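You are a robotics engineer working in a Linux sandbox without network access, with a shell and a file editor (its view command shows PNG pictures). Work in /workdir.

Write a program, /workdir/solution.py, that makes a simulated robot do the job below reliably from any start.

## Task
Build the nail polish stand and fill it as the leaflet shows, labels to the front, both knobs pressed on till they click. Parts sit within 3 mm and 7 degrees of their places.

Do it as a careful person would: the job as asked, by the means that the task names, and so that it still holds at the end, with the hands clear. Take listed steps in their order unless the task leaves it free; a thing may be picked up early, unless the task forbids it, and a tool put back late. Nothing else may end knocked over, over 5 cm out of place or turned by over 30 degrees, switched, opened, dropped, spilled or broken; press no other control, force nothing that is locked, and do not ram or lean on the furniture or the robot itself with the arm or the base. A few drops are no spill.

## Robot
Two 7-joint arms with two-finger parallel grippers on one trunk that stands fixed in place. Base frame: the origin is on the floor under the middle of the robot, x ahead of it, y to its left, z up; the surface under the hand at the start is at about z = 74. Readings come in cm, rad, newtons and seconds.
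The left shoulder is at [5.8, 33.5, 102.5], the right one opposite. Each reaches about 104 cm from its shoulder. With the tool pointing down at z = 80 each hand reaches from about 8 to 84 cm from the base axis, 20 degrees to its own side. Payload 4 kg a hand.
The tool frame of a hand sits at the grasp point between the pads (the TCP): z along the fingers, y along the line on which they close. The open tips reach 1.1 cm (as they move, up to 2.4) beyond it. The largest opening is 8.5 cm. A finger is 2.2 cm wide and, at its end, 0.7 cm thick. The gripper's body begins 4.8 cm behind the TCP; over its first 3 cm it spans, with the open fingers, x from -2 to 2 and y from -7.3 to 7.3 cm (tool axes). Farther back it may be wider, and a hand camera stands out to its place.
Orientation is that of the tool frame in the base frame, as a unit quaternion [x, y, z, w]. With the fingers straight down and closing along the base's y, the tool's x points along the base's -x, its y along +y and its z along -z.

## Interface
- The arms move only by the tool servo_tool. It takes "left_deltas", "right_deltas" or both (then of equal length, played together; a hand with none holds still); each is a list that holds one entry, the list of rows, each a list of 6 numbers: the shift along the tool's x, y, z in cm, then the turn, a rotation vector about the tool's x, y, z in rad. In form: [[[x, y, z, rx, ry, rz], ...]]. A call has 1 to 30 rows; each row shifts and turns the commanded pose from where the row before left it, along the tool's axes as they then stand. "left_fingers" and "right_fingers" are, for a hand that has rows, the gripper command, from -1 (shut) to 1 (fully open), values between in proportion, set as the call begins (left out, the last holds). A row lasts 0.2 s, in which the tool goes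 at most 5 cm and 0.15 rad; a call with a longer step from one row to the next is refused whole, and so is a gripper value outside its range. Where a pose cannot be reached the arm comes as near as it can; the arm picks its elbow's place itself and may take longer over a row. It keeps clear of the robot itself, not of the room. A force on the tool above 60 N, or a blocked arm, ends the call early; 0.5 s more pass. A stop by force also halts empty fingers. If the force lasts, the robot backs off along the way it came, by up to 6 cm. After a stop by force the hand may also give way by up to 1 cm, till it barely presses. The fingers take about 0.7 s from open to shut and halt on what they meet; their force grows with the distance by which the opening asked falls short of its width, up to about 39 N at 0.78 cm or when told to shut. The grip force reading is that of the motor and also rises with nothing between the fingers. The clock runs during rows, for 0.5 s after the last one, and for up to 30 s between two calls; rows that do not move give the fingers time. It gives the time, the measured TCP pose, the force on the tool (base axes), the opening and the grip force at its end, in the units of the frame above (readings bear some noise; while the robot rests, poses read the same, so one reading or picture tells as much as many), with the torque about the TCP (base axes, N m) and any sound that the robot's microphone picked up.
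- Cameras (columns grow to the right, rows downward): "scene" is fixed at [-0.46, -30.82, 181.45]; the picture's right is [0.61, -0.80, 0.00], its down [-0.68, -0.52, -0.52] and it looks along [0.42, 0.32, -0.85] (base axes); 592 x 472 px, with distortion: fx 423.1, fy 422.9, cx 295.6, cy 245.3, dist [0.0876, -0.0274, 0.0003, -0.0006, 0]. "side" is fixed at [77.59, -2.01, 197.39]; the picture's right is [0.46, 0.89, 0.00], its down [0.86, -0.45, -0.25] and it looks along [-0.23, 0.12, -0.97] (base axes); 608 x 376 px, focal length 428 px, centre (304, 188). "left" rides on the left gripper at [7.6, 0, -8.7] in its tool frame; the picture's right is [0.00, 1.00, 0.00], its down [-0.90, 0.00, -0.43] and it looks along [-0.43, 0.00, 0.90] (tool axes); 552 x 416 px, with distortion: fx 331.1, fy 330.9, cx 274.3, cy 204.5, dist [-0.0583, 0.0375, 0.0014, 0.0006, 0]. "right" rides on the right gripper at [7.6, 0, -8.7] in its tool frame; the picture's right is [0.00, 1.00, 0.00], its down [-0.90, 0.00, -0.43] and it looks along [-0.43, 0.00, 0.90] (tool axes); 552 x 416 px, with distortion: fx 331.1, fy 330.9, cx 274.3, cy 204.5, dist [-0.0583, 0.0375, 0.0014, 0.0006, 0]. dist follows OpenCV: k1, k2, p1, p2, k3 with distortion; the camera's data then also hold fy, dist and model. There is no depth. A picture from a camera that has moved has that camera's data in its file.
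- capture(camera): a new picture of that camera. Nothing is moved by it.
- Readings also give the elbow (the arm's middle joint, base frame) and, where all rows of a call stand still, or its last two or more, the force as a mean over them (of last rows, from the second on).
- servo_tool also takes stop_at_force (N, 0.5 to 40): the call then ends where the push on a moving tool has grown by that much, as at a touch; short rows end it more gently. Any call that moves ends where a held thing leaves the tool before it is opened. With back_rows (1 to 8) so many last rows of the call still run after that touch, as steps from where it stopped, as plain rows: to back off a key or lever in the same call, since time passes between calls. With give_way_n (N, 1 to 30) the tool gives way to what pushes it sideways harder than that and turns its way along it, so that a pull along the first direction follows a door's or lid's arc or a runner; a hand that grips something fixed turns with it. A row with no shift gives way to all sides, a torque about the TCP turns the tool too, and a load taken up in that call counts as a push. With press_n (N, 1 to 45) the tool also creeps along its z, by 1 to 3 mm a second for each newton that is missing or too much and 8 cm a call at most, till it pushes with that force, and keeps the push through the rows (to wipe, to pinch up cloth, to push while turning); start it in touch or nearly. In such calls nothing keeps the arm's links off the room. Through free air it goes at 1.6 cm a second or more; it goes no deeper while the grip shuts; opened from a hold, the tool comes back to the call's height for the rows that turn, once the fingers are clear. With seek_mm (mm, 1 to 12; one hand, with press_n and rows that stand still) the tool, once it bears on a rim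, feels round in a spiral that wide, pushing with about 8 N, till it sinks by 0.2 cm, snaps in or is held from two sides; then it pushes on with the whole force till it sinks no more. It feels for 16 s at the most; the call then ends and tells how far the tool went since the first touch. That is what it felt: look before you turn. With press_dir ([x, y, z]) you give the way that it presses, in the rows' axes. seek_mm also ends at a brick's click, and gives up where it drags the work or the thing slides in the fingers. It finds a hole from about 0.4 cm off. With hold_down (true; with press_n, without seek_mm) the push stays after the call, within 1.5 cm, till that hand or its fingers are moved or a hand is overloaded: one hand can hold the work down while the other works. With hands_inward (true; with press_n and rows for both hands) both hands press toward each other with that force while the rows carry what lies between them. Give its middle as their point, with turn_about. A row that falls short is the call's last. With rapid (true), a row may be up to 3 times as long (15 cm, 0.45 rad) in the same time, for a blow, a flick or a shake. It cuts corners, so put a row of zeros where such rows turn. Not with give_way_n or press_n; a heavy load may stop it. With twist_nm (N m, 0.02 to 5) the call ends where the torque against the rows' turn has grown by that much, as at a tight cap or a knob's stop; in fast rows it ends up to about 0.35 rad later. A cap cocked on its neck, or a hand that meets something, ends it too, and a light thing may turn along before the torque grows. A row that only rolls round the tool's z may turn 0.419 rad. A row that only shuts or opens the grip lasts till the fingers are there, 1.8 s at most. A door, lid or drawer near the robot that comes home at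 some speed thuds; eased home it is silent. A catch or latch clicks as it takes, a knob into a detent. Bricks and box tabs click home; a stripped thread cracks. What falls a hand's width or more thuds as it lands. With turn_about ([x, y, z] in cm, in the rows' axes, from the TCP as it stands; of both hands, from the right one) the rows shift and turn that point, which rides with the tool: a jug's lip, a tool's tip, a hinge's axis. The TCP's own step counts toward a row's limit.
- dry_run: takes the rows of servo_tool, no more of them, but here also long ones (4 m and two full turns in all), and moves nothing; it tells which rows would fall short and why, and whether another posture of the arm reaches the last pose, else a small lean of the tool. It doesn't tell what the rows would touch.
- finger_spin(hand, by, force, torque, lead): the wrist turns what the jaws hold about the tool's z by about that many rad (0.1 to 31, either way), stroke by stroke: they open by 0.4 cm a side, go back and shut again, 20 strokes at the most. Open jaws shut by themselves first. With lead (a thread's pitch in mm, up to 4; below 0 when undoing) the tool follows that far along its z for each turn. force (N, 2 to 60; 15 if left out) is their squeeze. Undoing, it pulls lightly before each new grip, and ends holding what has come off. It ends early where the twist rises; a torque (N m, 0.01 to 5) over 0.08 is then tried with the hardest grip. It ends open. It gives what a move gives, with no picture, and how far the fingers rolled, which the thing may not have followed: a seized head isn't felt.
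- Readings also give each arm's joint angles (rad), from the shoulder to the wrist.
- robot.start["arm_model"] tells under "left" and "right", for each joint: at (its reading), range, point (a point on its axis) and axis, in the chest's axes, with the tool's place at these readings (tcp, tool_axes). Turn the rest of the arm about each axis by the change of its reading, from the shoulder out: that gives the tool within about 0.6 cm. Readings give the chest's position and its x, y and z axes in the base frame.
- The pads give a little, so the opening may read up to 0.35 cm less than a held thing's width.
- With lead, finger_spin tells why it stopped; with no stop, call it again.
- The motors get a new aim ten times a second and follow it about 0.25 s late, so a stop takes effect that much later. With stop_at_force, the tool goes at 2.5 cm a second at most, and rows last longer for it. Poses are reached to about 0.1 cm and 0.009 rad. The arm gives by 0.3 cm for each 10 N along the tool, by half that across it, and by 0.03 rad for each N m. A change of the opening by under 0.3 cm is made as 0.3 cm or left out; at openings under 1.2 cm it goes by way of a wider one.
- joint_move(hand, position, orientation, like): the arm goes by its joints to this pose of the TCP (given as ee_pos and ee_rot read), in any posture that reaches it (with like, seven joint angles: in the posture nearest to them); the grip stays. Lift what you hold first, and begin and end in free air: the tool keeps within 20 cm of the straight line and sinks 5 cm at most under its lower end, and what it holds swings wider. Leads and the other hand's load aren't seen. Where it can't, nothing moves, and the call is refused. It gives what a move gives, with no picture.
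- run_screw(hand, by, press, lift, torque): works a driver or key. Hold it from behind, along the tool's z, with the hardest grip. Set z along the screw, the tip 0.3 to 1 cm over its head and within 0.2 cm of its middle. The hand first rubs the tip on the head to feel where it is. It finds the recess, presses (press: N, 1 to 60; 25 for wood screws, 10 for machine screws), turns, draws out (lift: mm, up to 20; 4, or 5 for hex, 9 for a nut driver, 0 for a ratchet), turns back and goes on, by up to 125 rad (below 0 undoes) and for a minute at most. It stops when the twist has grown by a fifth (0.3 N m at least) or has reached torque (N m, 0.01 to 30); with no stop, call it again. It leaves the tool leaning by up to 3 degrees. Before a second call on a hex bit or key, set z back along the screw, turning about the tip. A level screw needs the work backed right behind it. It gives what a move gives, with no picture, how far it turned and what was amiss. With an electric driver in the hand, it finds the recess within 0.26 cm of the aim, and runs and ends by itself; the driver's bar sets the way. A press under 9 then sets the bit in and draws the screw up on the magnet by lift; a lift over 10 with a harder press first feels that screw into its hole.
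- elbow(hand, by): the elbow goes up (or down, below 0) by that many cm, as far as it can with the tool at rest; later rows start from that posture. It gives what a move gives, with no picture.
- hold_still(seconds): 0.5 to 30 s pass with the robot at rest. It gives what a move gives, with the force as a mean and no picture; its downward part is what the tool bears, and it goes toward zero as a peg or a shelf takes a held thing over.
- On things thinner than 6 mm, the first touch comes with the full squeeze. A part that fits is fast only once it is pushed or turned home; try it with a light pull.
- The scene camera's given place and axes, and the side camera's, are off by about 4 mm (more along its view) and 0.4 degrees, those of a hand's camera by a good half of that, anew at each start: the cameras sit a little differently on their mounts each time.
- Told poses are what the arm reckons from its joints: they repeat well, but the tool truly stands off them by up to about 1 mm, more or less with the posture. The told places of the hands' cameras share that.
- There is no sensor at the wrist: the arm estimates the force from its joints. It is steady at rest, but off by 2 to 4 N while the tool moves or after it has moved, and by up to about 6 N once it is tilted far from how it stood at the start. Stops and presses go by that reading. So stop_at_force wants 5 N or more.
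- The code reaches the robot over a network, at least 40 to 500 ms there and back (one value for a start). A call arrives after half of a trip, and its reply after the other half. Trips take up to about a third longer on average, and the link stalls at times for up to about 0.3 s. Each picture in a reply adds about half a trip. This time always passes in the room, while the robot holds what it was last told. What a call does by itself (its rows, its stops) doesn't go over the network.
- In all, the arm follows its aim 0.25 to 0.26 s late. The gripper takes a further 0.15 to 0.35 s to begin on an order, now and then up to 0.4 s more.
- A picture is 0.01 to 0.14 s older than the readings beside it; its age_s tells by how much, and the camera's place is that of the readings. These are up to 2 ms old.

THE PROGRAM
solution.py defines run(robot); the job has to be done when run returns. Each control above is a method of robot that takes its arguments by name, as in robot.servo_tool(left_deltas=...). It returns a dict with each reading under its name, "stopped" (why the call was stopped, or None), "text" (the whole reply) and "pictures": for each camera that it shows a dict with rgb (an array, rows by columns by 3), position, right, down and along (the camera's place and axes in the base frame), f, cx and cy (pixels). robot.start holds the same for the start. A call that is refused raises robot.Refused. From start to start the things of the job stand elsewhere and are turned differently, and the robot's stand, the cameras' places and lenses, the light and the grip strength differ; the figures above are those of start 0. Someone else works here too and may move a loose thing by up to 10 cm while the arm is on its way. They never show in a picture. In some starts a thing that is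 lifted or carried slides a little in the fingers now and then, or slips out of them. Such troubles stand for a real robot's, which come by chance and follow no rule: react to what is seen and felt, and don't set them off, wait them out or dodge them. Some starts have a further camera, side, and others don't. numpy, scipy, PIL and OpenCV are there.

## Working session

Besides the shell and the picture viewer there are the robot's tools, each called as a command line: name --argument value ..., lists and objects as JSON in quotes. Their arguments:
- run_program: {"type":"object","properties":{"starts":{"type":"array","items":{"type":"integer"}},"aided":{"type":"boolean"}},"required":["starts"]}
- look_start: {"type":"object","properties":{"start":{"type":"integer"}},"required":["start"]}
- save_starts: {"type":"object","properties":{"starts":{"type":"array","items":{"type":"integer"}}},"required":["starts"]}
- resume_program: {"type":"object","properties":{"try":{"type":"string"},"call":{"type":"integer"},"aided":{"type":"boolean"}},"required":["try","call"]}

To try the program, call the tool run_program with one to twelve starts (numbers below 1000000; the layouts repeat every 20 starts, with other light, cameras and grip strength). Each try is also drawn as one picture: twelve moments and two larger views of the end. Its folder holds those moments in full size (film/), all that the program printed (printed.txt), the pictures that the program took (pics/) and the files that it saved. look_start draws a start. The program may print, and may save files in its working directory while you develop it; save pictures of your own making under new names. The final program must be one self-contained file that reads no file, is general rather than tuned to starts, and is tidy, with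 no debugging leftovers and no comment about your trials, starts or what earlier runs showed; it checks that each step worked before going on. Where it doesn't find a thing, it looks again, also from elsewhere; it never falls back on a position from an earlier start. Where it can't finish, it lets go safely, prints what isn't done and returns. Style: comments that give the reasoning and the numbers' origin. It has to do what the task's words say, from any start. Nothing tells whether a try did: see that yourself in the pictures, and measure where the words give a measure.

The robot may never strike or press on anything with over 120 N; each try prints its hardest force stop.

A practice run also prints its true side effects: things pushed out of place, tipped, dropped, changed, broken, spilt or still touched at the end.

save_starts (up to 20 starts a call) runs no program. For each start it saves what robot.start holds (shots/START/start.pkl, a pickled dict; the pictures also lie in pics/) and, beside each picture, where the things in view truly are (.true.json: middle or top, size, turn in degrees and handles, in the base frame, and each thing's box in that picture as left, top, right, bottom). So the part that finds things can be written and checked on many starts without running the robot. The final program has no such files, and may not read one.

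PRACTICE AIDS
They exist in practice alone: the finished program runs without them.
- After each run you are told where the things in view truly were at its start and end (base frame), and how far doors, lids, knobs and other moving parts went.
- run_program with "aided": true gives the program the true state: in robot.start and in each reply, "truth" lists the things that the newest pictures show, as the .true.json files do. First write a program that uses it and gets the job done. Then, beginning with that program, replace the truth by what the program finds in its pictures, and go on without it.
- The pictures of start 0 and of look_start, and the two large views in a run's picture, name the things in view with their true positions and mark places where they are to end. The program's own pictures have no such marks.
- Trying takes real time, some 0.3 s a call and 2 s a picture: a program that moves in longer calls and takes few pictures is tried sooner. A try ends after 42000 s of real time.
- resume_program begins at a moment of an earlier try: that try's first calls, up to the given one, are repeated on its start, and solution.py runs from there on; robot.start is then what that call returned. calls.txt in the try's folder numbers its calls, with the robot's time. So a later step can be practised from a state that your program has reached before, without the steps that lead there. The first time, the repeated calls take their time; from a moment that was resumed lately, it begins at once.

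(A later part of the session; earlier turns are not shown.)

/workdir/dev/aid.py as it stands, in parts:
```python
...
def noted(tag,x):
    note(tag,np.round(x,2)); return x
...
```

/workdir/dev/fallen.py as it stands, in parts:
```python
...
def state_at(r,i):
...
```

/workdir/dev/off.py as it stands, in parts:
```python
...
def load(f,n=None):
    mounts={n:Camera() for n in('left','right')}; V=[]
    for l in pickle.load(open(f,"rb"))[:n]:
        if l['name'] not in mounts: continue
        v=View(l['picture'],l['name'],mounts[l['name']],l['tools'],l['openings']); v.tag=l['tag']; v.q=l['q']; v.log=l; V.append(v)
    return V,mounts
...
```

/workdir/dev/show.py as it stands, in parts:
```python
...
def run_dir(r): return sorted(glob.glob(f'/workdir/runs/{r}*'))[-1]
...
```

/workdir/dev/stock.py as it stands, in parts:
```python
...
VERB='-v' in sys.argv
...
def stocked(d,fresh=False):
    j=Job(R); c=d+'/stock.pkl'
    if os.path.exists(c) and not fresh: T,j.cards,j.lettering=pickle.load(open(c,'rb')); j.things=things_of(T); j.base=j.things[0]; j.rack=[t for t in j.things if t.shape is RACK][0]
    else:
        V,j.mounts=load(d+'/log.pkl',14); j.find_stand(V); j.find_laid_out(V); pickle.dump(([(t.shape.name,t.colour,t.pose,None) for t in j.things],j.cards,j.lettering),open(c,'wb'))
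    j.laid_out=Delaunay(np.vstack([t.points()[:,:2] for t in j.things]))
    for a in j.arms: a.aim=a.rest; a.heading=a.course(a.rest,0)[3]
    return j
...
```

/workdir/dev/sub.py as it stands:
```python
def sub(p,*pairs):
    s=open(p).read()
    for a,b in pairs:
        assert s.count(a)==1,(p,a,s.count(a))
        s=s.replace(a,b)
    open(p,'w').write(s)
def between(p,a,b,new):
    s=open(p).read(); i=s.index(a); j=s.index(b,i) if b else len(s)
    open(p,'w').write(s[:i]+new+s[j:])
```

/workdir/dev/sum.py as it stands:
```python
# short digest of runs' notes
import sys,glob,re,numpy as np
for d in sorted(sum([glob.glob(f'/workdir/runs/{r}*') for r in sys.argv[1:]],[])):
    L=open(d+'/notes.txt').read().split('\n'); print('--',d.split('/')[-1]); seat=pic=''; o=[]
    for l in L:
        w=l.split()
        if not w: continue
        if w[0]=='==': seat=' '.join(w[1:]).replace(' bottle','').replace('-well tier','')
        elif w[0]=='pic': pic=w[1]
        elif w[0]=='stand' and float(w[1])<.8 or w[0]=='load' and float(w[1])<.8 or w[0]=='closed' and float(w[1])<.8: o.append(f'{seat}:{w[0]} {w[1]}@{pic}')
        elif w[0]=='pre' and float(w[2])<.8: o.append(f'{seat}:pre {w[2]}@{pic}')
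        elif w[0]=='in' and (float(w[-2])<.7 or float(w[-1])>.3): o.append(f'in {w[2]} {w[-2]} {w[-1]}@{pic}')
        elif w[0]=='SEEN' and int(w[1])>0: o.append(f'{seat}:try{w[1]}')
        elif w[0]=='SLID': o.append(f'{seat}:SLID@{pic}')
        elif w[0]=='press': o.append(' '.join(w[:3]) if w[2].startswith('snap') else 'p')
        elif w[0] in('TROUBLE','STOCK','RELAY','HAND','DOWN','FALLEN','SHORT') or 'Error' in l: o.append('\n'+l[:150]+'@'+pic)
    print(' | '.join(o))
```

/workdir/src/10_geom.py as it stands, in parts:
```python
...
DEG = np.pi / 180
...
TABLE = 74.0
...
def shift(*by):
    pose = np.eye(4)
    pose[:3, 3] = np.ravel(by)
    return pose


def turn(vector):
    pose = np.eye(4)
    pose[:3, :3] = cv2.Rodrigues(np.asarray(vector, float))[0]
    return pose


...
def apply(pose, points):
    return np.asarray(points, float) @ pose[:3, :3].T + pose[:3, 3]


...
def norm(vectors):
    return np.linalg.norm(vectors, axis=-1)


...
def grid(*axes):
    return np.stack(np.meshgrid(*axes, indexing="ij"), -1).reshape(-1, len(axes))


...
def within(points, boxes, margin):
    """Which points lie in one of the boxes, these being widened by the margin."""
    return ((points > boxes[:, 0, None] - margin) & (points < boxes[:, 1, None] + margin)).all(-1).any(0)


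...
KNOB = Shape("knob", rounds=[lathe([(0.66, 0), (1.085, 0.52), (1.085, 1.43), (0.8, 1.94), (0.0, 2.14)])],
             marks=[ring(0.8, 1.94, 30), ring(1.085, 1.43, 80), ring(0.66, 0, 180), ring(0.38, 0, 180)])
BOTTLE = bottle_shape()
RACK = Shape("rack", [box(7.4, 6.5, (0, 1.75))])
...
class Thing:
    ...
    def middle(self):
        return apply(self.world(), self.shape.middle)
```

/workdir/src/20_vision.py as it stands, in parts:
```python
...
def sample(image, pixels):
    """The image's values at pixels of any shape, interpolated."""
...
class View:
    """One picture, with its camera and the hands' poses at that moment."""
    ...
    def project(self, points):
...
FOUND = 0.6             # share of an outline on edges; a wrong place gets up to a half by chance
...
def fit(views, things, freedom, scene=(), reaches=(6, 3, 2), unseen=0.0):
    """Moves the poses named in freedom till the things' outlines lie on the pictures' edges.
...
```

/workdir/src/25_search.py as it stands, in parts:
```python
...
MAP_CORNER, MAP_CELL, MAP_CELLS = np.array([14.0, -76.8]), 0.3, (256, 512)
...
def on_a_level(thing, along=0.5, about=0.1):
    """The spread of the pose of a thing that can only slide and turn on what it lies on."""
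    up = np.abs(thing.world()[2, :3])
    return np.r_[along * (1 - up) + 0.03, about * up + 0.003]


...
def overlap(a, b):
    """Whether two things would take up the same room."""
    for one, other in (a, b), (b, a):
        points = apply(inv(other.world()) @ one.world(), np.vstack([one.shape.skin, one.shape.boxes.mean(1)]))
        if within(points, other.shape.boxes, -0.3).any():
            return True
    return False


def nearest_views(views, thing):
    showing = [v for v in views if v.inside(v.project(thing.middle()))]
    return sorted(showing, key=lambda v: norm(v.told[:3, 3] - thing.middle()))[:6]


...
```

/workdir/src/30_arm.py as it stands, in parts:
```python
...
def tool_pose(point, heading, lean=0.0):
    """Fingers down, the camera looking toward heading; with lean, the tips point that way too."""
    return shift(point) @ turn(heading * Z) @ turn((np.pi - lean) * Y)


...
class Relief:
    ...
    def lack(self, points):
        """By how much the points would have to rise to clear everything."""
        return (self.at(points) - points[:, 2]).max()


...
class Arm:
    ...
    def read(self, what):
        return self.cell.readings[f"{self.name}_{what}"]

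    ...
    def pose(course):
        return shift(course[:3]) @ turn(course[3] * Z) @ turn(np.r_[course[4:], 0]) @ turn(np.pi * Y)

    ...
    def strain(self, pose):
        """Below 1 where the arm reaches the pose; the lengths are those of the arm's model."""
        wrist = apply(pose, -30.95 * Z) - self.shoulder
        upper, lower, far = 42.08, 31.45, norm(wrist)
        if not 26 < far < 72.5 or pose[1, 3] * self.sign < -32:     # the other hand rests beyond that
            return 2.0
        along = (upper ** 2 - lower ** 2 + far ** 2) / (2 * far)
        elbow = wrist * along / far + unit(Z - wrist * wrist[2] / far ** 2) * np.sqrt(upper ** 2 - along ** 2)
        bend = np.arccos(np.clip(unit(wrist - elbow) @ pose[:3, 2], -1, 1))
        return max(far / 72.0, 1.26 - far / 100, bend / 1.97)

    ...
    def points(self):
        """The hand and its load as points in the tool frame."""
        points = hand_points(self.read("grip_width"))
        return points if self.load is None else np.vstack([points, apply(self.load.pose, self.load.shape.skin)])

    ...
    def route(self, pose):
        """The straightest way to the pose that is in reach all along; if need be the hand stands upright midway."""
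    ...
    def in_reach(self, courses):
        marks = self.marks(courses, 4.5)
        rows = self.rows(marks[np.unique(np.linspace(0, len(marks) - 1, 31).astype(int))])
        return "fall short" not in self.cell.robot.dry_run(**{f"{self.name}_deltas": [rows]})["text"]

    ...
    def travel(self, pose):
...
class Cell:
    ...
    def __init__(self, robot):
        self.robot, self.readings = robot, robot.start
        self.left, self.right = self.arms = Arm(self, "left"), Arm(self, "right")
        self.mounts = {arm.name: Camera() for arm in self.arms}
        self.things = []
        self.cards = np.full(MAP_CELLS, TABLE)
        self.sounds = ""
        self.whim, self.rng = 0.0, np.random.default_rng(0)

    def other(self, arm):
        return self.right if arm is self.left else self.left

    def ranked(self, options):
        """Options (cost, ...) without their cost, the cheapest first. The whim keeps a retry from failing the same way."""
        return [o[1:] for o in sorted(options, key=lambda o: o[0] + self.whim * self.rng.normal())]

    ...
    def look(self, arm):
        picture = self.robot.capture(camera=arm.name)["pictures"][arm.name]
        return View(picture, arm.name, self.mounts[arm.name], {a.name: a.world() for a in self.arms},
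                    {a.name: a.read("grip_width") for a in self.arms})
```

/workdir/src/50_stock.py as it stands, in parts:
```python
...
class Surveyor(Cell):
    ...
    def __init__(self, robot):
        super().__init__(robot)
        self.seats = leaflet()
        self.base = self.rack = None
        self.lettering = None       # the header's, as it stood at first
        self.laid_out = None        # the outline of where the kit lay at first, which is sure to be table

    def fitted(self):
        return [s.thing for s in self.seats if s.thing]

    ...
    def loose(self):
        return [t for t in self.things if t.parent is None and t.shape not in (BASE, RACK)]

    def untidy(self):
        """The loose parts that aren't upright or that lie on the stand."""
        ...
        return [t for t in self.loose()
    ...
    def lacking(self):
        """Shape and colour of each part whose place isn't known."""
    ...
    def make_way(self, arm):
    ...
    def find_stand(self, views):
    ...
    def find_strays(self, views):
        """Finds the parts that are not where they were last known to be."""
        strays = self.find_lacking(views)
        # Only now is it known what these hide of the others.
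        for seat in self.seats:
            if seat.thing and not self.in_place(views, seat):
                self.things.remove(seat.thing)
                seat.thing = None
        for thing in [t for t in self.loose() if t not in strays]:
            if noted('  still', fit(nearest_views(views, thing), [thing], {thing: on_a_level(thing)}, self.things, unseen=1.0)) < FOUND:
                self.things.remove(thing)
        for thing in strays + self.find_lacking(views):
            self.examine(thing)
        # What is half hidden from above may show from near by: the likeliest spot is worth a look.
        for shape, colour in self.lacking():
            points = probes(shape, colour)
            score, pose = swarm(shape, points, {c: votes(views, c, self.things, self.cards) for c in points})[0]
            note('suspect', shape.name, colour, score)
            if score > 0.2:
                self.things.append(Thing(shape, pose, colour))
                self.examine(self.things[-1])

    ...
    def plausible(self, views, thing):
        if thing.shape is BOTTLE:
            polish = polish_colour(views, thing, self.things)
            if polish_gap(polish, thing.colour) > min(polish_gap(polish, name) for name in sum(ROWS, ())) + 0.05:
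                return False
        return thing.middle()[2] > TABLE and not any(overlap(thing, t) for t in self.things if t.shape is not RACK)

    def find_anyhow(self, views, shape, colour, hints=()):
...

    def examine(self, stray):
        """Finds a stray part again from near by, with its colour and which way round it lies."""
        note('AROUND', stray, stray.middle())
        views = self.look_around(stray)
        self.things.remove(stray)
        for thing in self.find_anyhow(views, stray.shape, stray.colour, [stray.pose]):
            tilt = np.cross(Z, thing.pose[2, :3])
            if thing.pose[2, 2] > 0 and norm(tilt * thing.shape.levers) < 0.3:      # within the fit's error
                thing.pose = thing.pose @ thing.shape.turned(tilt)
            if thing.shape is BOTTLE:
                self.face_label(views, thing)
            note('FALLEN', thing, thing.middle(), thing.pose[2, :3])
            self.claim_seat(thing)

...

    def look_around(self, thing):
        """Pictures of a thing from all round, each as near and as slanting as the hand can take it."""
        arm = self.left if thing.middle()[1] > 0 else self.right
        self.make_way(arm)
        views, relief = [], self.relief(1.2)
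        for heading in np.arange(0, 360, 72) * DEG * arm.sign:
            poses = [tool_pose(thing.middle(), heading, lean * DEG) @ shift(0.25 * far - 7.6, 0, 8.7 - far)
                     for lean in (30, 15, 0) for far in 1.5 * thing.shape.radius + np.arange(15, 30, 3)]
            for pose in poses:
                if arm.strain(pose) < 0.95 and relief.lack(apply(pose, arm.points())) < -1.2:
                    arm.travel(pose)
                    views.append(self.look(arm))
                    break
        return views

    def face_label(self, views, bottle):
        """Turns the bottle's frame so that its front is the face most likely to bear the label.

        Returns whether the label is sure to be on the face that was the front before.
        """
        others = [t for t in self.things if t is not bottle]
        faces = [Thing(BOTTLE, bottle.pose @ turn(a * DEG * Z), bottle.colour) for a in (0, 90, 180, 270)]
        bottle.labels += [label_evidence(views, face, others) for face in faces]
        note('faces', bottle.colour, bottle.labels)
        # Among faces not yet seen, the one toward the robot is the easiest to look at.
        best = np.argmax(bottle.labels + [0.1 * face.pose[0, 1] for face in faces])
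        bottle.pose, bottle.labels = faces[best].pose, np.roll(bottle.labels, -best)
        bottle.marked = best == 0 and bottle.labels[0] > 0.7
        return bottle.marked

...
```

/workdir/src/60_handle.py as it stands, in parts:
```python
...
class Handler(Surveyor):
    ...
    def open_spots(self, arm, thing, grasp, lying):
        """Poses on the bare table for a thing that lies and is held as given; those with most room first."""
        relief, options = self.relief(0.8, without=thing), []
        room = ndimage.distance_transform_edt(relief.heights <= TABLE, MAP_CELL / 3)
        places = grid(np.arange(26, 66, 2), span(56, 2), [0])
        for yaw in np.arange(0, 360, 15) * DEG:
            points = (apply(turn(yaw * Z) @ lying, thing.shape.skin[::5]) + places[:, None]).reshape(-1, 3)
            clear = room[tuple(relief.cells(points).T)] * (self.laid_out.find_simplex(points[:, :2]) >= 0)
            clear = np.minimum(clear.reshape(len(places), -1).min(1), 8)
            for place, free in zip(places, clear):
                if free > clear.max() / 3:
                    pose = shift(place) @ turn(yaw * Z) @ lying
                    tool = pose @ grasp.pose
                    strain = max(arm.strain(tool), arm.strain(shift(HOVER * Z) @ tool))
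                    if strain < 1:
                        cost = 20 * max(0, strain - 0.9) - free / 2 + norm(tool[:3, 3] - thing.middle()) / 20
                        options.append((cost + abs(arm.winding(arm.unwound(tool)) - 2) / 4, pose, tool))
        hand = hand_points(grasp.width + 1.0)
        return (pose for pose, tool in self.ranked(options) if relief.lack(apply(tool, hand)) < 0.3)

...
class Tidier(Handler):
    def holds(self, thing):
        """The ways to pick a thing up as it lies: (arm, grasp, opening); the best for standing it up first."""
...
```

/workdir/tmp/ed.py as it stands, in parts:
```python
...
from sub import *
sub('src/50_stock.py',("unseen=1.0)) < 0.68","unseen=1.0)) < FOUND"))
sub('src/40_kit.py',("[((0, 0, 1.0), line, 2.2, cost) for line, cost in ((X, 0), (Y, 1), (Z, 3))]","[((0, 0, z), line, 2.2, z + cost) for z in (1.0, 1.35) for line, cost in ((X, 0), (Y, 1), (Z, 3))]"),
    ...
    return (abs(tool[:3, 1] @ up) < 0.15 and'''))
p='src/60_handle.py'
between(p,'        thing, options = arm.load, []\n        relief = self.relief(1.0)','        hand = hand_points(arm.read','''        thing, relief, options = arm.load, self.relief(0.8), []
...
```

View /workdir/tmp/a.png

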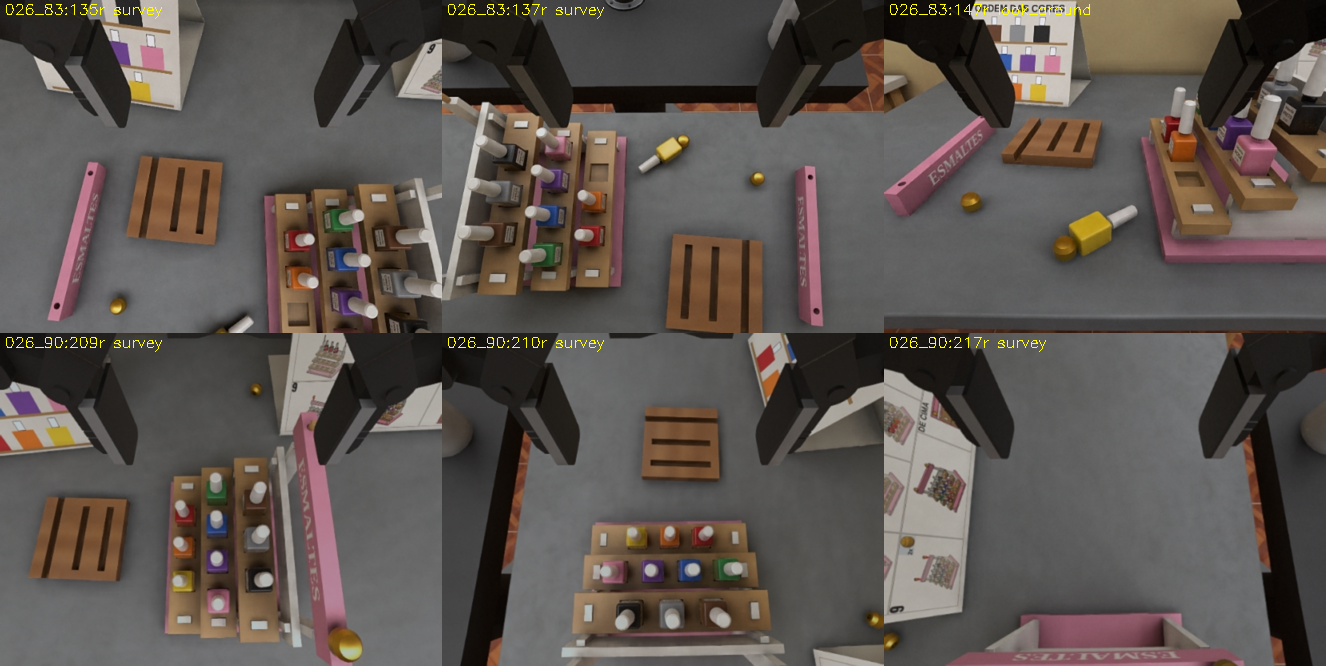

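```bash
cd /workdir
cat > tmp/u5.py <<'E'
exec(open('/workdir/dev/fallen.py').read())
seen=set()
for d in sorted(glob.glob('/workdir/runs/*/stock.pkl')):
    d=d[:-10]; n=int(d.split('start')[1])%20
    if n in seen or '022' in d: continue
    seen.add(n); j=stocked(d); V,_=load(d+'/log.pkl',14)
    xs=np.arange(14,45,.2); fr=[]
    for v in V[4:7]+V[11:14]:
        y=v.told[1,3]; P=grid(xs,y+np.arange(-8,9,2),[TABLE]); c=sample(v.rgb,v.project(P)).reshape(len(xs),-1,3); g=np.median(np.abs(c-100).max(-1),1)<28
        fr.append(xs[np.nonzero(~g[xs<35])[0].max()] if (~g[xs<35]).any() else np.nan)
    cx=[MAP_CORNER[0]+MAP_CELL*np.nonzero((j.cards[:,s]>TABLE).any(1))[0].min() for s in(slice(0,256),slice(300,512)) if (j.cards[:,s]>TABLE).any()]
    P=j.laid_out.points; f=np.nanmedian(fr)
    print(n,'front %.1f'%f,'cards',np.round(np.array(cx)-f,1),'laid %.1f %.1f'%(P[:,0].min()-f,P[:,0].max()-f),'base %.1f'%(j.base.pose[0,3]-f),'y %.0f %.0f'%(P[:,1].min(),P[:,1].max()))
E
python3 tmp/u5.py
```

```text
0 front 26.5 cards [ 43.900  46.900] laid 3.6 41.2 base 27.3 y -42 49
1 front 21.4 cards [ 46.300  40.900] laid 2.0 41.4 base 29.8 y -49 54
2 front 26.4 cards [ 46.100  40.100] laid 2.7 42.2 base 27.7 y -39 53
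3 front 25.3 cards [ 41.200  42.400] laid -0.2 36.4 base 13.1 y -54 32
6 front 25.8 cards [ 42.800  43.700] laid 3.5 40.1 base 27.1 y -48 37
9 front 26.2 cards [ 43.300  47.800] laid 2.8 43.9 base 29.9 y -33 50
10 front 22.0 cards [ 46.300  42.700] laid 2.8 38.4 base 24.9 y -41 43
12 front 21.6 cards [ 34.100  46.100] laid 2.9 55.2 base 16.5 y -54 29
14 front 31.3 cards [ 50.200  40.600] laid 2.6 46.0 base 28.7 y -36 45
16 front 26.3 cards [ 41.400  37.500] laid 2.6 42.7 base 30.0 y -32 56
17 front 21.3 cards [ 43.100  42.500] laid 2.8 43.1 base 30.6 y -39 42
19 front 31.2 cards [ 43.700  49.400] laid 4.2 46.1 base 28.8 y -38 58
4 front 21.2 cards [ 43.500  48.000] laid 3.0 43.6 base 26.8 y -46 57
5 front 21.4 cards [ 45.400  48.400] laid 2.4 44.9 base 29.9 y -34 56
7 front 21.5 cards [ 44.400  44.100] laid 2.1 40.3 base 30.1 y -42 55
8 front 26.5 cards [ 43.300  46.000] laid 2.1 39.7 base 27.6 y -37 49
15 front 21.4 cards [ 43.300  48.100] laid 2.6 41.2 base 27.5 y -39 46
18 front 21.3 cards [ 45.500  47.600] laid 2.9 42.5 base 26.5 y -45 50
```

```bash
cd /workdir && python3 - <<'E'
exec(open('dev/sub.py').read())
p='src/30_arm.py'
sub(p,("""        if not 26 < far < 72.5 or pose[1, 3] * self.sign < -32:     # the other hand rests beyond that
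            return 2.0
""","""        at_other_arm = pose[1, 3] * self.sign < -32 or norm((wrist + self.shoulder * (0, 2, 0))[:2]) < 26
        if not 26 < far < 72.5 or at_other_arm or self.cell.at_shelf(wrist + self.shoulder):
            return 2.0
"""),
("""        self.sounds = ""
""","""        self.laid_out = None        # the outline of where the kit lay at first, which is sure to be table
        self.sounds = ""
"""),
("""    def ranked(self""",'''    def at_shelf(self, wrist):
        """Whether a wrist there, or the forearm that slopes down to it, comes within 6 cm of the wall shelf.

        The shelf is 130 cm up and begins 53 cm behind the table's edge, the kit 2 to 4 cm behind that edge.
        """
        under = wrist[0] + 6 - (self.laid_out.min_bound[0] + 49) if self.laid_out else 0
        return under > 0 and wrist[2] + 6 + under / 2 > 130

    def ranked(self'''))
p='src/50_stock.py'
sub(p,("        self.laid_out = None        # the outline of where the kit lay at first, which is sure to be table\n",""),
("""        return thing.middle()[2] > TABLE and not any(overlap(thing, t) for t in self.things if t.shape is not RACK)
""","""        # A loose part of another kind may have been pushed out of the way.
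        firm = [self.base, *self.fitted(), *[t for t in self.loose() if t.shape is thing.shape is not BOTTLE]]
        return thing.middle()[2] > TABLE and not any(overlap(thing, t) for t in firm)
"""),
("""            if noted('  still', fit(nearest_views(views, thing), [thing], {thing: on_a_level(thing)}, self.things, unseen=1.0)) < FOUND:
""","""            share = noted('  still', fit(nearest_views(views, thing), [thing], {thing: on_a_level(thing)}, self.things, unseen=1.0))
            if share < FOUND or any(overlap(thing, stray) for stray in strays):
"""),
("            self.examine(thing)\n","            self.examine(thing, views)\n"),
("self.examine(self.things[-1])","self.examine(self.things[-1], views)"),
("def examine(self, stray):","def examine(self, stray, far_views=()):"),
("        views = self.look_around(stray)\n","        views = (self.look_around(stray) + nearest_views(far_views, stray))[:5]\n"))
between(p,'    def look_around(','    def face_label(','''    def look_around(self, thing):
        """Up to five pictures of a thing from all round, each as near and as slanting as the hand can take it."""
        arm = self.left if thing.middle()[1] > 0 else self.right
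        self.make_way(arm)
        stops, relief = [], self.relief(1.2)
        for heading in np.arange(0, 360, 36) * DEG * arm.sign:
            poses = [tool_pose(thing.middle(), heading, lean * DEG) @ shift(0.25 * far - 7.6, 0, 8.7 - far)
                     for lean in (30, 15, 0) for far in 1.5 * thing.shape.radius + np.arange(15, 30, 3)]
            stops += [p for p in poses if arm.strain(p) < 0.93 and relief.lack(apply(p, arm.points())) < -1.2][:1]
        views = []
        for pose in stops[::1 + (len(stops) > 5)]:
            if arm.in_reach(arm.route(pose)):
                arm.travel(pose)
                views.append(self.look(arm))
        return views

''')
sub('src/25_search.py',("""        if within(points, other.shape.boxes, -0.3).any():
""","""        if within(points, other.shape.boxes, -0.8 if KNOB in (a.shape, b.shape) else -0.3).any():
"""),('''"""Whether two things would take up the same room."""''','''"""Whether two things would take up the same room. A knob's box has corners 0.8 cm off the knob."""'''))
sub('src/60_handle.py',("""            clear = np.minimum(clear.reshape(len(places), -1).min(1), 8)
""","""            to_edge = np.clip(points[:, 0] - self.laid_out.min_bound[0] + 2, 0, 8)
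            clear = np.minimum(clear, to_edge).reshape(len(places), -1).min(1)
"""))
E
cat >> dev/fallen.py <<'E'
def views_at(j,r,idx):
    L=pickle.load(open(run_dir(r.replace('_','_start'))+'/log.pkl','rb'))
    return [View(L[i]['picture'],L[i]['name'],j.mounts[L[i]['name']],L[i]['tools'],L[i]['openings']) for i in idx]
E
cat > tmp/u6.py <<'E'
exec(open('/workdir/dev/fallen.py').read())
def note(*a):
    if VERB or str(a[0]).split()[:1] in(['FALLEN'],['suspect']): print(*a,flush=True)
for a in [x for x in sys.argv[1:] if x[0]!='-']:
    r,i=a.split(':'); i=int(i); j=state_at(r,i); V=views_at(j,r,range(i,i+14)); j.look_around=lambda t:[]; t0=time.time()
    print(r,j.find_stand(V)); j.find_strays(V); print([(s.name,c) for s,c in j.lacking()],round(time.time()-t0))
    for t in j.untidy():
        if t.shape is KNOB: t.pose=t.pose @ turn(np.arctan2(-t.pose[2, 0], t.pose[2, 1]) * Z)
        H=j.holds(t); print(t,len(H),[(h[0].name,(t.pose@h[1].pose)[:3,2].round(1)) for h in H[:2]])
E
python3 tmp/u6.py 026_83:133 & python3 tmp/u6.py 026_90:207; wait
```

```text
026_83 True
FALLEN yellow bottle [ 30.445   7.081  75.258] [-1.000  0.001  0.009]
[] 39
yellow bottle 210 [('left', array([-0.300,  0.400, -0.900])), ('right', array([-0.300,  0.400, -0.900]))]
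026_90 True
FALLEN knob [ 77.528   1.608  75.136] [ 0.255  0.964 -0.070]
[] 39
knob 0 []
```

```bash
cd /workdir && cp -r src src_026 && cat src/*.py dev/aid.py > solution.py
```

```text
(no output)
```

run_program --starts '[88,91,93,96,99,112]'

```text
start 88: the program ran to its end; ended at 950 s after 475 calls; force stops 0; side effects: none; picture: runs/027_start88/film.png
truly, at the start (base frame, cm): stand base middle [54.1, 5.9, 74.6], turned -91.0 degrees; stepped side middle [55.1, 23.7, 85.4], turned -77.0 degrees; stepped side middle [54.2, 27.6, 85.4], turned -77.0 degrees; back rail middle [53.0, 31.9, 77.0], turned 13.0 degrees; header sign middle [43.3, 46.5, 75.7], turned -8.0 degrees; three-well tier middle [47.1, -24.1, 74.7], turned -97.0 degrees; sealed polish middle [33.0, -35.6, 77.8], turned 64.0 degrees; sealed polish middle [40.3, -27.3, 77.8], turned -90.0 degrees; sealed polish middle [30.1, -2.5, 77.8], turned -99.0 degrees; four-well tier middle [63.3, -24.4, 74.7], turned -86.0 degrees; sealed polish middle [32.0, -11.6, 77.8], turned -71.0 degrees; sealed polish middle [36.9, -13.1, 77.8], turned -99.0 degrees; sealed polish middle [35.5, -30.5, 77.8], turned 113.0 degrees; sealed polish middle [31.3, -24.2, 77.8], turned -77.0 degrees; three-well tier middle [55.9, -21.6, 74.7], turned -91.0 degrees; sealed polish middle [35.3, -0.7, 77.8], turned -115.0 degrees
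truly, at the end (base frame, cm): stand base middle [54.1, 6.0, 74.6], turned -91.0 degrees; stepped side middle [54.2, -3.5, 84.8], turned -91.0 degrees; stepped side middle [54.4, 15.5, 84.8], turned -91.0 degrees; back rail middle [60.5, 5.9, 85.2], turned 89.0 degrees; header sign middle [62.0, 5.8, 92.9], turned -91.0 degrees; three-well tier middle [57.1, 5.9, 84.1], turned -91.0 degrees; sealed polish middle [48.0, 10.6, 81.8], turned -91.0 degrees; sealed polish middle [47.9, 6.0, 81.8], turned -91.0 degrees; sealed polish middle [47.9, 1.4, 81.8], turned -91.0 degrees; four-well tier middle [52.5, 6.0, 81.1], turned -91.0 degrees; sealed polish middle [52.6, 12.9, 84.8], turned -91.0 degrees; sealed polish middle [52.6, 8.3, 84.8], turned -90.0 degrees; sealed polish middle [52.5, 3.7, 84.8], turned -90.0 degrees; sealed polish middle [52.5, -0.9, 84.8], turned -91.0 degrees; three-well tier middle [47.9, 6.0, 78.1], turned -91.0 degrees; sealed polish middle [57.1, 10.5, 87.8], turned -90.0 degrees
The stand is built and filled.

start 91: the program ran to its end; ended at 860 s after 497 calls; force stops 0; side effects: none; picture: runs/027_start91/film.png
truly, at the start (base frame, cm): stand base middle [57.8, 4.8, 74.6], turned -92.0 degrees; stepped side middle [61.9, 21.2, 85.4], turned -89.0 degrees; stepped side middle [61.8, 25.2, 85.4], turned -89.0 degrees; back rail middle [61.6, 29.7, 77.0], turned 1.0 degrees; header sign middle [56.3, 48.5, 75.7], turned -52.0 degrees; three-well tier middle [48.1, -27.1, 74.7], turned 93.0 degrees; sealed polish middle [38.2, -36.5, 77.8], turned -101.0 degrees; sealed polish middle [40.8, -24.4, 77.8], turned -96.0 degrees; sealed polish middle [45.4, -11.8, 77.8], turned -89.0 degrees; four-well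 tier middle [64.1, -30.9, 74.7], turned 94.0 degrees; sealed polish middle [40.2, -12.4, 77.8], turned -93.0 degrees; sealed polish middle [32.7, -2.1, 77.8], turned 143.0 degrees; sealed polish middle [33.8, -29.0, 77.8], turned -83.0 degrees; sealed polish middle [33.1, -13.7, 77.8], turned 168.0 degrees; three-well tier middle [55.6, -28.3, 74.7], turned -93.0 degrees; sealed polish middle [40.6, -4.8, 77.8], turned -80.0 degrees
truly, at the end (base frame, cm): stand base middle [57.8, 4.8, 74.6], turned -92.0 degrees; stepped side middle [57.6, -4.7, 84.8], turned -92.0 degrees; stepped side middle [58.4, 14.3, 84.8], turned -93.0 degrees; back rail middle [64.2, 4.5, 85.2], turned 87.0 degrees; header sign middle [65.7, 4.5, 92.9], turned -93.0 degrees; three-well tier middle [51.6, 5.1, 78.1], turned 87.0 degrees; sealed polish middle [51.8, 9.7, 81.8], turned -92.0 degrees; sealed polish middle [51.7, 5.1, 81.8], turned -93.0 degrees; sealed polish middle [51.4, 0.5, 81.8], turned -94.0 degrees; four-well tier middle [56.2, 4.9, 81.1], turned 87.0 degrees; sealed polish middle [56.5, 11.8, 84.8], turned -93.0 degrees; sealed polish middle [56.3, 7.2, 84.8], turned -92.0 degrees; sealed polish middle [56.1, 2.6, 84.8], turned -93.0 degrees; sealed polish middle [55.9, -2.0, 84.8], turned -93.0 degrees; three-well tier middle [60.8, 4.7, 84.1], turned -93.0 degrees; sealed polish middle [61.0, 9.3, 87.8], turned -92.0 degrees
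The stand is built and filled.

start 93: the program ran to its end; ended at 1288 s after 731 calls; force stops 0; side effects: none; picture: runs/027_start93/film.png
truly, at the start (base frame, cm): stand base middle [52.1, -4.7, 74.6], turned -102.0 degrees; stepped side middle [48.9, 14.3, 85.4], turned -88.0 degrees; stepped side middle [48.8, 18.3, 85.4], turned -88.0 degrees; back rail middle [48.4, 22.8, 77.0], turned 2.0 degrees; header sign middle [45.8, 38.0, 75.7], turned 167.0 degrees; three-well tier middle [41.4, -34.3, 74.7], turned -90.0 degrees; sealed polish middle [26.4, -44.6, 77.8], turned -54.0 degrees; sealed polish middle [33.9, -34.9, 77.8], turned -106.0 degrees; sealed polish middle [28.0, -22.3, 77.8], turned -74.0 degrees; four-well tier middle [58.8, -33.0, 74.7], turned -97.0 degrees; sealed polish middle [35.9, -24.5, 77.8], turned -104.0 degrees; sealed polish middle [26.8, -6.1, 77.8], turned -108.0 degrees; sealed polish middle [32.0, -40.6, 77.8], turned -90.0 degrees; sealed polish middle [27.1, -35.2, 77.8], turned -68.0 degrees; three-well tier middle [49.7, -46.2, 74.7], turned 92.0 degrees; sealed polish middle [35.3, -16.2, 77.8], turned -63.0 degrees
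truly, at the end (base frame, cm): stand base middle [51.5, -7.5, 74.6], turned -111.0 degrees; stepped side middle [48.3, -16.4, 84.8], turned -111.0 degrees; stepped side middle [55.1, 1.3, 84.8], turned -111.0 degrees; back rail middle [57.5, -9.8, 85.2], turned 69.0 degrees; header sign middle [58.9, -10.4, 92.9], turned -111.0 degrees; three-well tier middle [54.3, -8.6, 84.1], turned -111.0 degrees; sealed polish middle [47.4, -1.0, 81.8], turned -111.0 degrees; sealed polish middle [45.8, -5.3, 81.8], turned -111.0 degrees; sealed polish middle [44.1, -9.6, 81.8], turned -112.0 degrees; four-well tier middle [50.1, -6.9, 81.1], turned -111.0 degrees; sealed polish middle [52.6, -0.5, 84.8], turned -111.0 degrees; sealed polish middle [50.9, -4.7, 84.8], turned -111.0 degrees; sealed polish middle [49.2, -9.1, 84.8], turned -111.0 degrees; sealed polish middle [47.6, -13.3, 84.8], turned -111.0 degrees; three-well tier middle [45.8, -5.3, 78.1], turned 69.0 degrees; sealed polish middle [56.0, -4.3, 87.8], turned -111.0 degrees
Looking anew: the knob was not between the fingers.
Looking anew: the knob does not click.
Looking anew: the knob does not click.
Looking anew: the knob does not click.
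Not in place: knob

start 96: the program ran to its end; ended at 1548 s after 776 calls; force stops 0; side effects: none; picture: runs/027_start96/film.png
truly, at the start (base frame, cm): stand base middle [56.3, 5.8, 74.6], turned 174.0 degrees; stepped side middle [51.6, 27.8, 85.4], turned -89.0 degrees; stepped side middle [51.5, 31.8, 85.4], turned -89.0 degrees; back rail middle [51.3, 36.3, 77.0], turned 1.0 degrees; header sign middle [47.6, 52.9, 75.7], turned 10.0 degrees; three-well tier middle [46.5, -18.0, 74.7], turned -93.0 degrees; sealed polish middle [36.8, -30.1, 77.8], turned 27.0 degrees; sealed polish middle [37.3, -18.2, 77.8], turned 1.0 degrees; sealed polish middle [31.4, -7.0, 77.8], turned 76.0 degrees; four-well tier middle [62.2, -18.5, 74.7], turned -90.0 degrees; sealed polish middle [37.2, 4.8, 77.8], turned -101.0 degrees; sealed polish middle [30.3, 4.7, 77.8], turned -91.0 degrees; sealed polish middle [40.0, -24.3, 77.8], turned -119.0 degrees; sealed polish middle [37.9, -7.9, 77.8], turned -64.0 degrees; three-well tier middle [55.3, -19.0, 74.7], turned -93.0 degrees; sealed polish middle [34.9, -1.9, 77.8], turned -72.0 degrees
truly, at the end (base frame, cm): stand base middle [56.3, 5.8, 74.6], turned 174.0 degrees; stepped side middle [46.9, 6.7, 84.8], turned 174.0 degrees; stepped side middle [65.8, 4.6, 84.8], turned 174.0 degrees; back rail middle [55.7, -0.5, 85.2], turned -6.0 degrees; header sign middle [55.5, -2.0, 92.9], turned 174.0 degrees; three-well tier middle [57.1, 12.0, 78.1], turned 174.0 degrees; sealed polish middle [61.7, 11.6, 81.8], turned 174.0 degrees; sealed polish middle [57.1, 12.0, 81.8], turned 174.0 degrees; sealed polish middle [52.4, 12.5, 81.8], turned 174.0 degrees; four-well tier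 middle [56.6, 7.4, 81.1], turned -6.0 degrees; sealed polish middle [63.4, 6.7, 84.8], turned 174.0 degrees; sealed polish middle [58.8, 7.2, 84.8], turned 174.0 degrees; sealed polish middle [54.3, 7.7, 84.8], turned 174.0 degrees; sealed polish middle [49.7, 8.2, 84.8], turned 174.0 degrees; three-well tier middle [56.0, 2.9, 84.1], turned -6.0 degrees; sealed polish middle [60.6, 2.4, 87.8], turned 173.0 degrees
Looking anew: the side slipped out of the fingers.
Looking anew: the knob does not click.
Looking anew: the knob does not click.
Looking anew: the knob does not click.
Not in place: knob, knob

start 99: the program ran to its end; ended at 1509 s after 669 calls; force stops 0; side effects: none; picture: runs/027_start99/film.png
truly, at the start (base frame, cm): stand base middle [60.0, 2.5, 74.6], turned -178.0 degrees; stepped side middle [69.8, 19.9, 85.4], turned -57.0 degrees; stepped side middle [67.6, 23.3, 85.4], turned -57.0 degrees; back rail middle [65.0, 27.0, 77.0], turned 33.0 degrees; header sign middle [52.1, 51.9, 75.7], turned 150.0 degrees; three-well tier middle [52.6, -26.3, 74.7], turned -95.0 degrees; sealed polish middle [39.8, -29.9, 77.8], turned -56.0 degrees; sealed polish middle [45.3, -23.4, 77.8], turned -83.0 degrees; sealed polish middle [38.1, -13.6, 77.8], turned -86.0 degrees; four-well tier middle [67.8, -26.2, 74.7], turned 88.0 degrees; sealed polish middle [50.0, -11.5, 77.8], turned 140.0 degrees; sealed polish middle [44.0, -14.5, 77.8], turned -104.0 degrees; sealed polish middle [45.5, -33.3, 77.8], turned 162.0 degrees; sealed polish middle [36.7, -25.1, 77.8], turned -86.0 degrees; three-well tier middle [59.6, -23.5, 74.7], turned -90.0 degrees; sealed polish middle [40.9, -1.7, 77.8], turned -119.0 degrees
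truly, at the end (base frame, cm): stand base middle [60.3, 2.3, 74.6], turned -176.0 degrees; stepped side middle [69.8, 2.8, 84.8], turned -176.0 degrees; stepped side middle [50.9, 1.5, 84.8], turned -176.0 degrees; back rail middle [60.7, -4.0, 85.2], turned 4.0 degrees; header sign middle [60.8, -5.6, 92.9], turned -176.0 degrees; three-well tier middle [60.5, -0.6, 84.1], turned 4.0 degrees; sealed polish middle [64.5, 8.9, 81.8], turned -176.0 degrees; sealed polish middle [59.9, 8.5, 81.8], turned -176.0 degrees; sealed polish middle [55.3, 8.2, 81.8], turned -177.0 degrees; four-well tier middle [60.2, 4.0, 81.1], turned -176.0 degrees; sealed polish middle [67.1, 4.4, 84.8], turned -176.0 degrees; sealed polish middle [62.5, 4.2, 84.8], turned -176.0 degrees; sealed polish middle [57.9, 3.8, 84.8], turned -176.0 degrees; sealed polish middle [53.3, 3.5, 84.8], turned -176.0 degrees; three-well tier middle [59.9, 8.5, 78.1], turned 4.0 degrees; sealed polish middle [65.1, -0.3, 87.8], turned -176.0 degrees
Looking anew: the black bottle is not in its place.
Looking anew: the header did not stay in its place.
The stand is built and filled.

start 112: the program ran to its end; ended at 940 s after 513 calls; force stops 0; side effects: none; picture: runs/027_start112/film.png
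truly, at the start (base frame, cm): stand base middle [38.0, -6.5, 74.6], turned 178.0 degrees; stepped side middle [46.8, 7.8, 85.4], turned -88.0 degrees; stepped side middle [46.7, 11.8, 85.4], turned -88.0 degrees; back rail middle [46.3, 16.3, 77.0], turned 2.0 degrees; header sign middle [43.3, 27.0, 75.7], turned -6.0 degrees; three-well tier middle [43.5, -33.4, 74.7], turned -89.0 degrees; sealed polish middle [28.9, -48.2, 77.8], turned -62.0 degrees; sealed polish middle [36.5, -41.4, 77.8], turned -89.0 degrees; sealed polish middle [28.3, -29.8, 77.8], turned -129.0 degrees; four-well tier middle [65.7, -6.6, 74.7], turned 153.0 degrees; sealed polish middle [35.6, -28.1, 77.8], turned -103.0 degrees; sealed polish middle [26.1, -20.0, 77.8], turned -96.0 degrees; sealed polish middle [36.9, -46.7, 77.8], turned -102.0 degrees; sealed polish middle [27.1, -41.6, 77.8], turned -73.0 degrees; three-well tier middle [49.9, -42.2, 74.7], turned -89.0 degrees; sealed polish middle [32.0, -22.9, 77.8], turned -131.0 degrees
truly, at the end (base frame, cm): stand base middle [38.0, -6.4, 74.6], turned 178.0 degrees; stepped side middle [28.5, -6.3, 84.8], turned 178.0 degrees; stepped side middle [47.5, -7.0, 84.8], turned 178.0 degrees; back rail middle [37.7, -12.8, 85.2], turned -2.0 degrees; header sign middle [37.7, -14.4, 92.9], turned -2.0 degrees; three-well tier middle [37.9, -9.5, 84.1], turned -2.0 degrees; sealed polish middle [42.8, -0.5, 81.8], turned 177.0 degrees; sealed polish middle [38.2, -0.3, 81.8], turned 178.0 degrees; sealed polish middle [33.7, 0.0, 81.8], turned 178.0 degrees; four-well tier middle [38.1, -4.9, 81.1], turned 178.0 degrees; sealed polish middle [45.0, -5.1, 84.8], turned 178.0 degrees; sealed polish middle [40.4, -4.9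, 84.8], turned 178.0 degrees; sealed polish middle [35.8, -4.8, 84.8], turned 178.0 degrees; sealed polish middle [31.1, -4.6, 84.8], turned 177.0 degrees; three-well tier middle [38.3, -0.2, 78.1], turned -2.0 degrees; sealed polish middle [42.5, -9.6, 87.8], turned 178.0 degrees
The stand is built and filled.
```

```bash
cd /workdir; python3 dev/sum.py 027
```

```text
-- 027_start112

STOCK 89.9 21 []@13 | three:stand 0.73@26 | three:stand 0.77@27 | black:closed 0.72@56 | black:load 0.73@57 | black:SLID@57 | black:load 0.72@60 | black:SLID@60 | black:try1 | black:load 0.78@61 | black:load 0.58@62 | black:SLID@62 | black:try2 | black:load 0.77@63 | black:SLID@63 | black:try3 | header:stand 0.79@105 | p | p | p | press 45 snap | 
SHORT rise left [0.100 0.200 2.700 0.200 1.100 0.600] [0.557, 0.937, -1.456, 1.21, 0.923, 1.703, 2.461]@110 | p | press 25 snap | 
SHORT rise right [-0.100  0.100  1.200 -0.200  0.200 -0.200] [-2.225, -0.463, -2.285, 1.461, -0.356, 1.375, -1.651]@115 | in knob 0.68 0.17@117
-- 027_start88

STOCK 87.9 21 []@13 | knob:load 0.74@103 | knob:SLID@103 | press 15 snap | 
SHORT rise left [ 0.400  0.000  1.200  0.200  0.400 -0.100] [0.656, 0.733, 0.361, 0.885, -0.415, 1.349, -2.433]@103 | press 15 snap | 
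SHORT rise left [ 0.000  0.100  1.000  0.600  0.300 -0.100] [-0.019, 0.848, -0.932, 0.855, 0.651, 1.663, 3.04]@108
-- 027_start91

STOCK 75.6 21 []@13 | p | press 25 snap | 
SHORT rise right [ 0.600 -0.100  1.900 -0.700  1.300  0.000] [0.07, 0.819, -0.918, 0.991, 0.698, 1.33, 2.827]@103 | press 15 snap | 
SHORT rise left [ 0.300  0.100  1.100 -0.100  1.200  0.000] [0.045, 0.677, -0.635, 1.08, 0.524, 1.272, 2.562]@108
-- 027_start93

STOCK 73.8 21 []@13 | black:closed 0.74@56 | black:SLID@57 | orange:SLID@88 | knob:closed 0.0@102 | 
TROUBLE the knob was not between the fingers 755.9@102 | 
FALLEN knob [30.928 -1.663 74.920] [-0.000 -0.000  1.000]@121 | 
STOCK 877.6 21 []@121 | press 15 snap | 
SHORT rise right [-0.000  0.000  1.100  0.500 -0.900 -0.000] [0.271, 0.606, -0.106, 1.073, 0.066, 1.477, 0.471]@125 | p | p | p | p | 
TROUBLE the knob does not click 963.3@130 | knob:load 0.25@131 | knob:SLID@131 | 
DOWN knob [34.000  4.000 75.070] [0.000 0.000 1.000]@131 | 
SHORT put_down right [ 0.900 -1.300  2.200  2.100  1.300 -1.000] [0.913, 0.82, -0.339, 1.703, 0.658, 0.922, 0.721]@131 | in header 0.94 0.36@145 | 
STOCK 1058.8 21 []@145 | p | p | p | p | 
TROUBLE the knob does not click 1110.7@149 | knob:load 0.31@150 | knob:SLID@150 | 
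DOWN knob [32.000 10.000 75.070] [0.000 0.000 1.000]@150 | 
SHORT put_down left [ -1.500  -3.900  -2.300 -14.700  -0.700 -31.000] [0.365, 0.846, -0.695, 1.656, 0.585, 1.272, -0.044]@150 | 
STOCK 1201.4 21 []@164 | p | p | p | p | 
TROUBLE the knob does not click 1248.5@168 | knob:load 0.3@169 | knob:SLID@169 | 
DOWN knob [ 56.000 -36.000  75.070] [0.000 0.000 1.000]@169 | 
SHORT put_down right [ 0.400  0.500  3.200 -0.500 -1.900  0.200] [0.11, 1.033, 0.349, 1.206, -0.253, 1.314, 0.236]@169
-- 027_start96

STOCK 80.6 21 []@13 | 
TROUBLE the side slipped out of the fingers 190.7@20 | 
FALLEN side [66.146 17.027 75.163] [-0.997 -0.083 -0.000]@38 | 
STOCK 320.9 21 []@38 | 
RELAY side left 3.9 5.7 [-2.073 -6.087  3.050] [-0.081 -0.154 -0.985]@38 | 
HAND side left [ 0.038 -0.712 -0.702] [ 0.038  0.713 -0.700]@40 | 
DOWN side [42.000 14.000 84.725] [0.000 0.000 1.000]@43 | 
FALLEN side [42.057 14.088 84.690] [-0.000 -0.000  1.000]@48 | side:load 0.74@51 | side:SLID@51 | four:load 0.73@62 | four:SLID@62 | in back 1.0 0.35@73 | header:load 0.78@127 | p | p | p | p | 
TROUBLE the knob does not click 1222.1@133 | knob:load 0.61@134 | knob:SLID@134 | 
DOWN knob [ 44.000 -14.000  75.070] [0.000 0.000 1.000]@134 | 
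SHORT put_down left [-0.200  0.800  3.200 -1.100  0.000  0.200] [0.635, 1.056, -0.546, 1.204, 0.541, 1.045, 0.871]@134 | 
STOCK 1325.4 21 []@148 | p | p | p | p | 
TROUBLE the knob does not click 1369.0@152 | knob:load 0.67@153 | knob:SLID@153 | 
DOWN knob [ 36.000 -12.000  75.070] [0.000 0.000 1.000]@153 | 
SHORT put_down right [ 0.400  0.500 -0.300  0.900 -0.700 13.400] [0.363, 0.592, -0.363, 2.059, 0.391, 0.576, 0.85]@153 | 
STOCK 1472.4 21 []@167 | p | p | p | p | 
TROUBLE the knob does not click 1514.2@171 | knob:load 0.37@172 | knob:SLID@172 | 
DOWN knob [ 50.000 -22.000  75.070] [0.000 0.000 1.000]@172 | 
SHORT put_down right [-0.400 -0.000  2.700 -0.100 -0.600  0.200] [0.414, 0.728, 0.255, 1.834, -0.284, 0.628, 0.536]@172
-- 027_start99

STOCK 94.3 21 []@13 | black:load 0.4@56 | black:SLID@56 | in black 0.35 0.13@94 | 
TROUBLE the black bottle is not in its place 885.5@94 | in black 0.36 0.2@108 | 
FALLEN black bottle [56.057 -2.925 87.693] [-0.009 -0.627  0.779]@113 | 
STOCK 1054.8 21 []@113 | 
RELAY black bottle right 1.45 3.25 [-0.027  0.000  7.640] [-0.049  0.625 -0.779]@113 | 
DOWN black bottle [ 56.000 -18.000  77.800] [0.000 0.000 1.000]@115 | 
FALLEN black bottle [ 55.937 -17.868  77.798] [-0.000 -0.000  1.000]@120 | in header 0.99 0.64@131 | 
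TROUBLE the header did not stay in its place 1274.7@131 | 
STOCK 1366.5 21 []@145 | p | press 25 snap | 
SHORT rise right [-0.200 -0.100  1.600  0.300 -0.600 -0.100] [0.436, 0.553, -0.169, 1.182, 0.086, 1.414, 0.003]@149 | p | p | press 35 snap | 
SHORT rise right [ 1.000  0.300  2.900  0.300  1.600 -0.500] [0.117, 0.92, -0.866, 0.784, 0.681, 1.36, 3.04]@154
```

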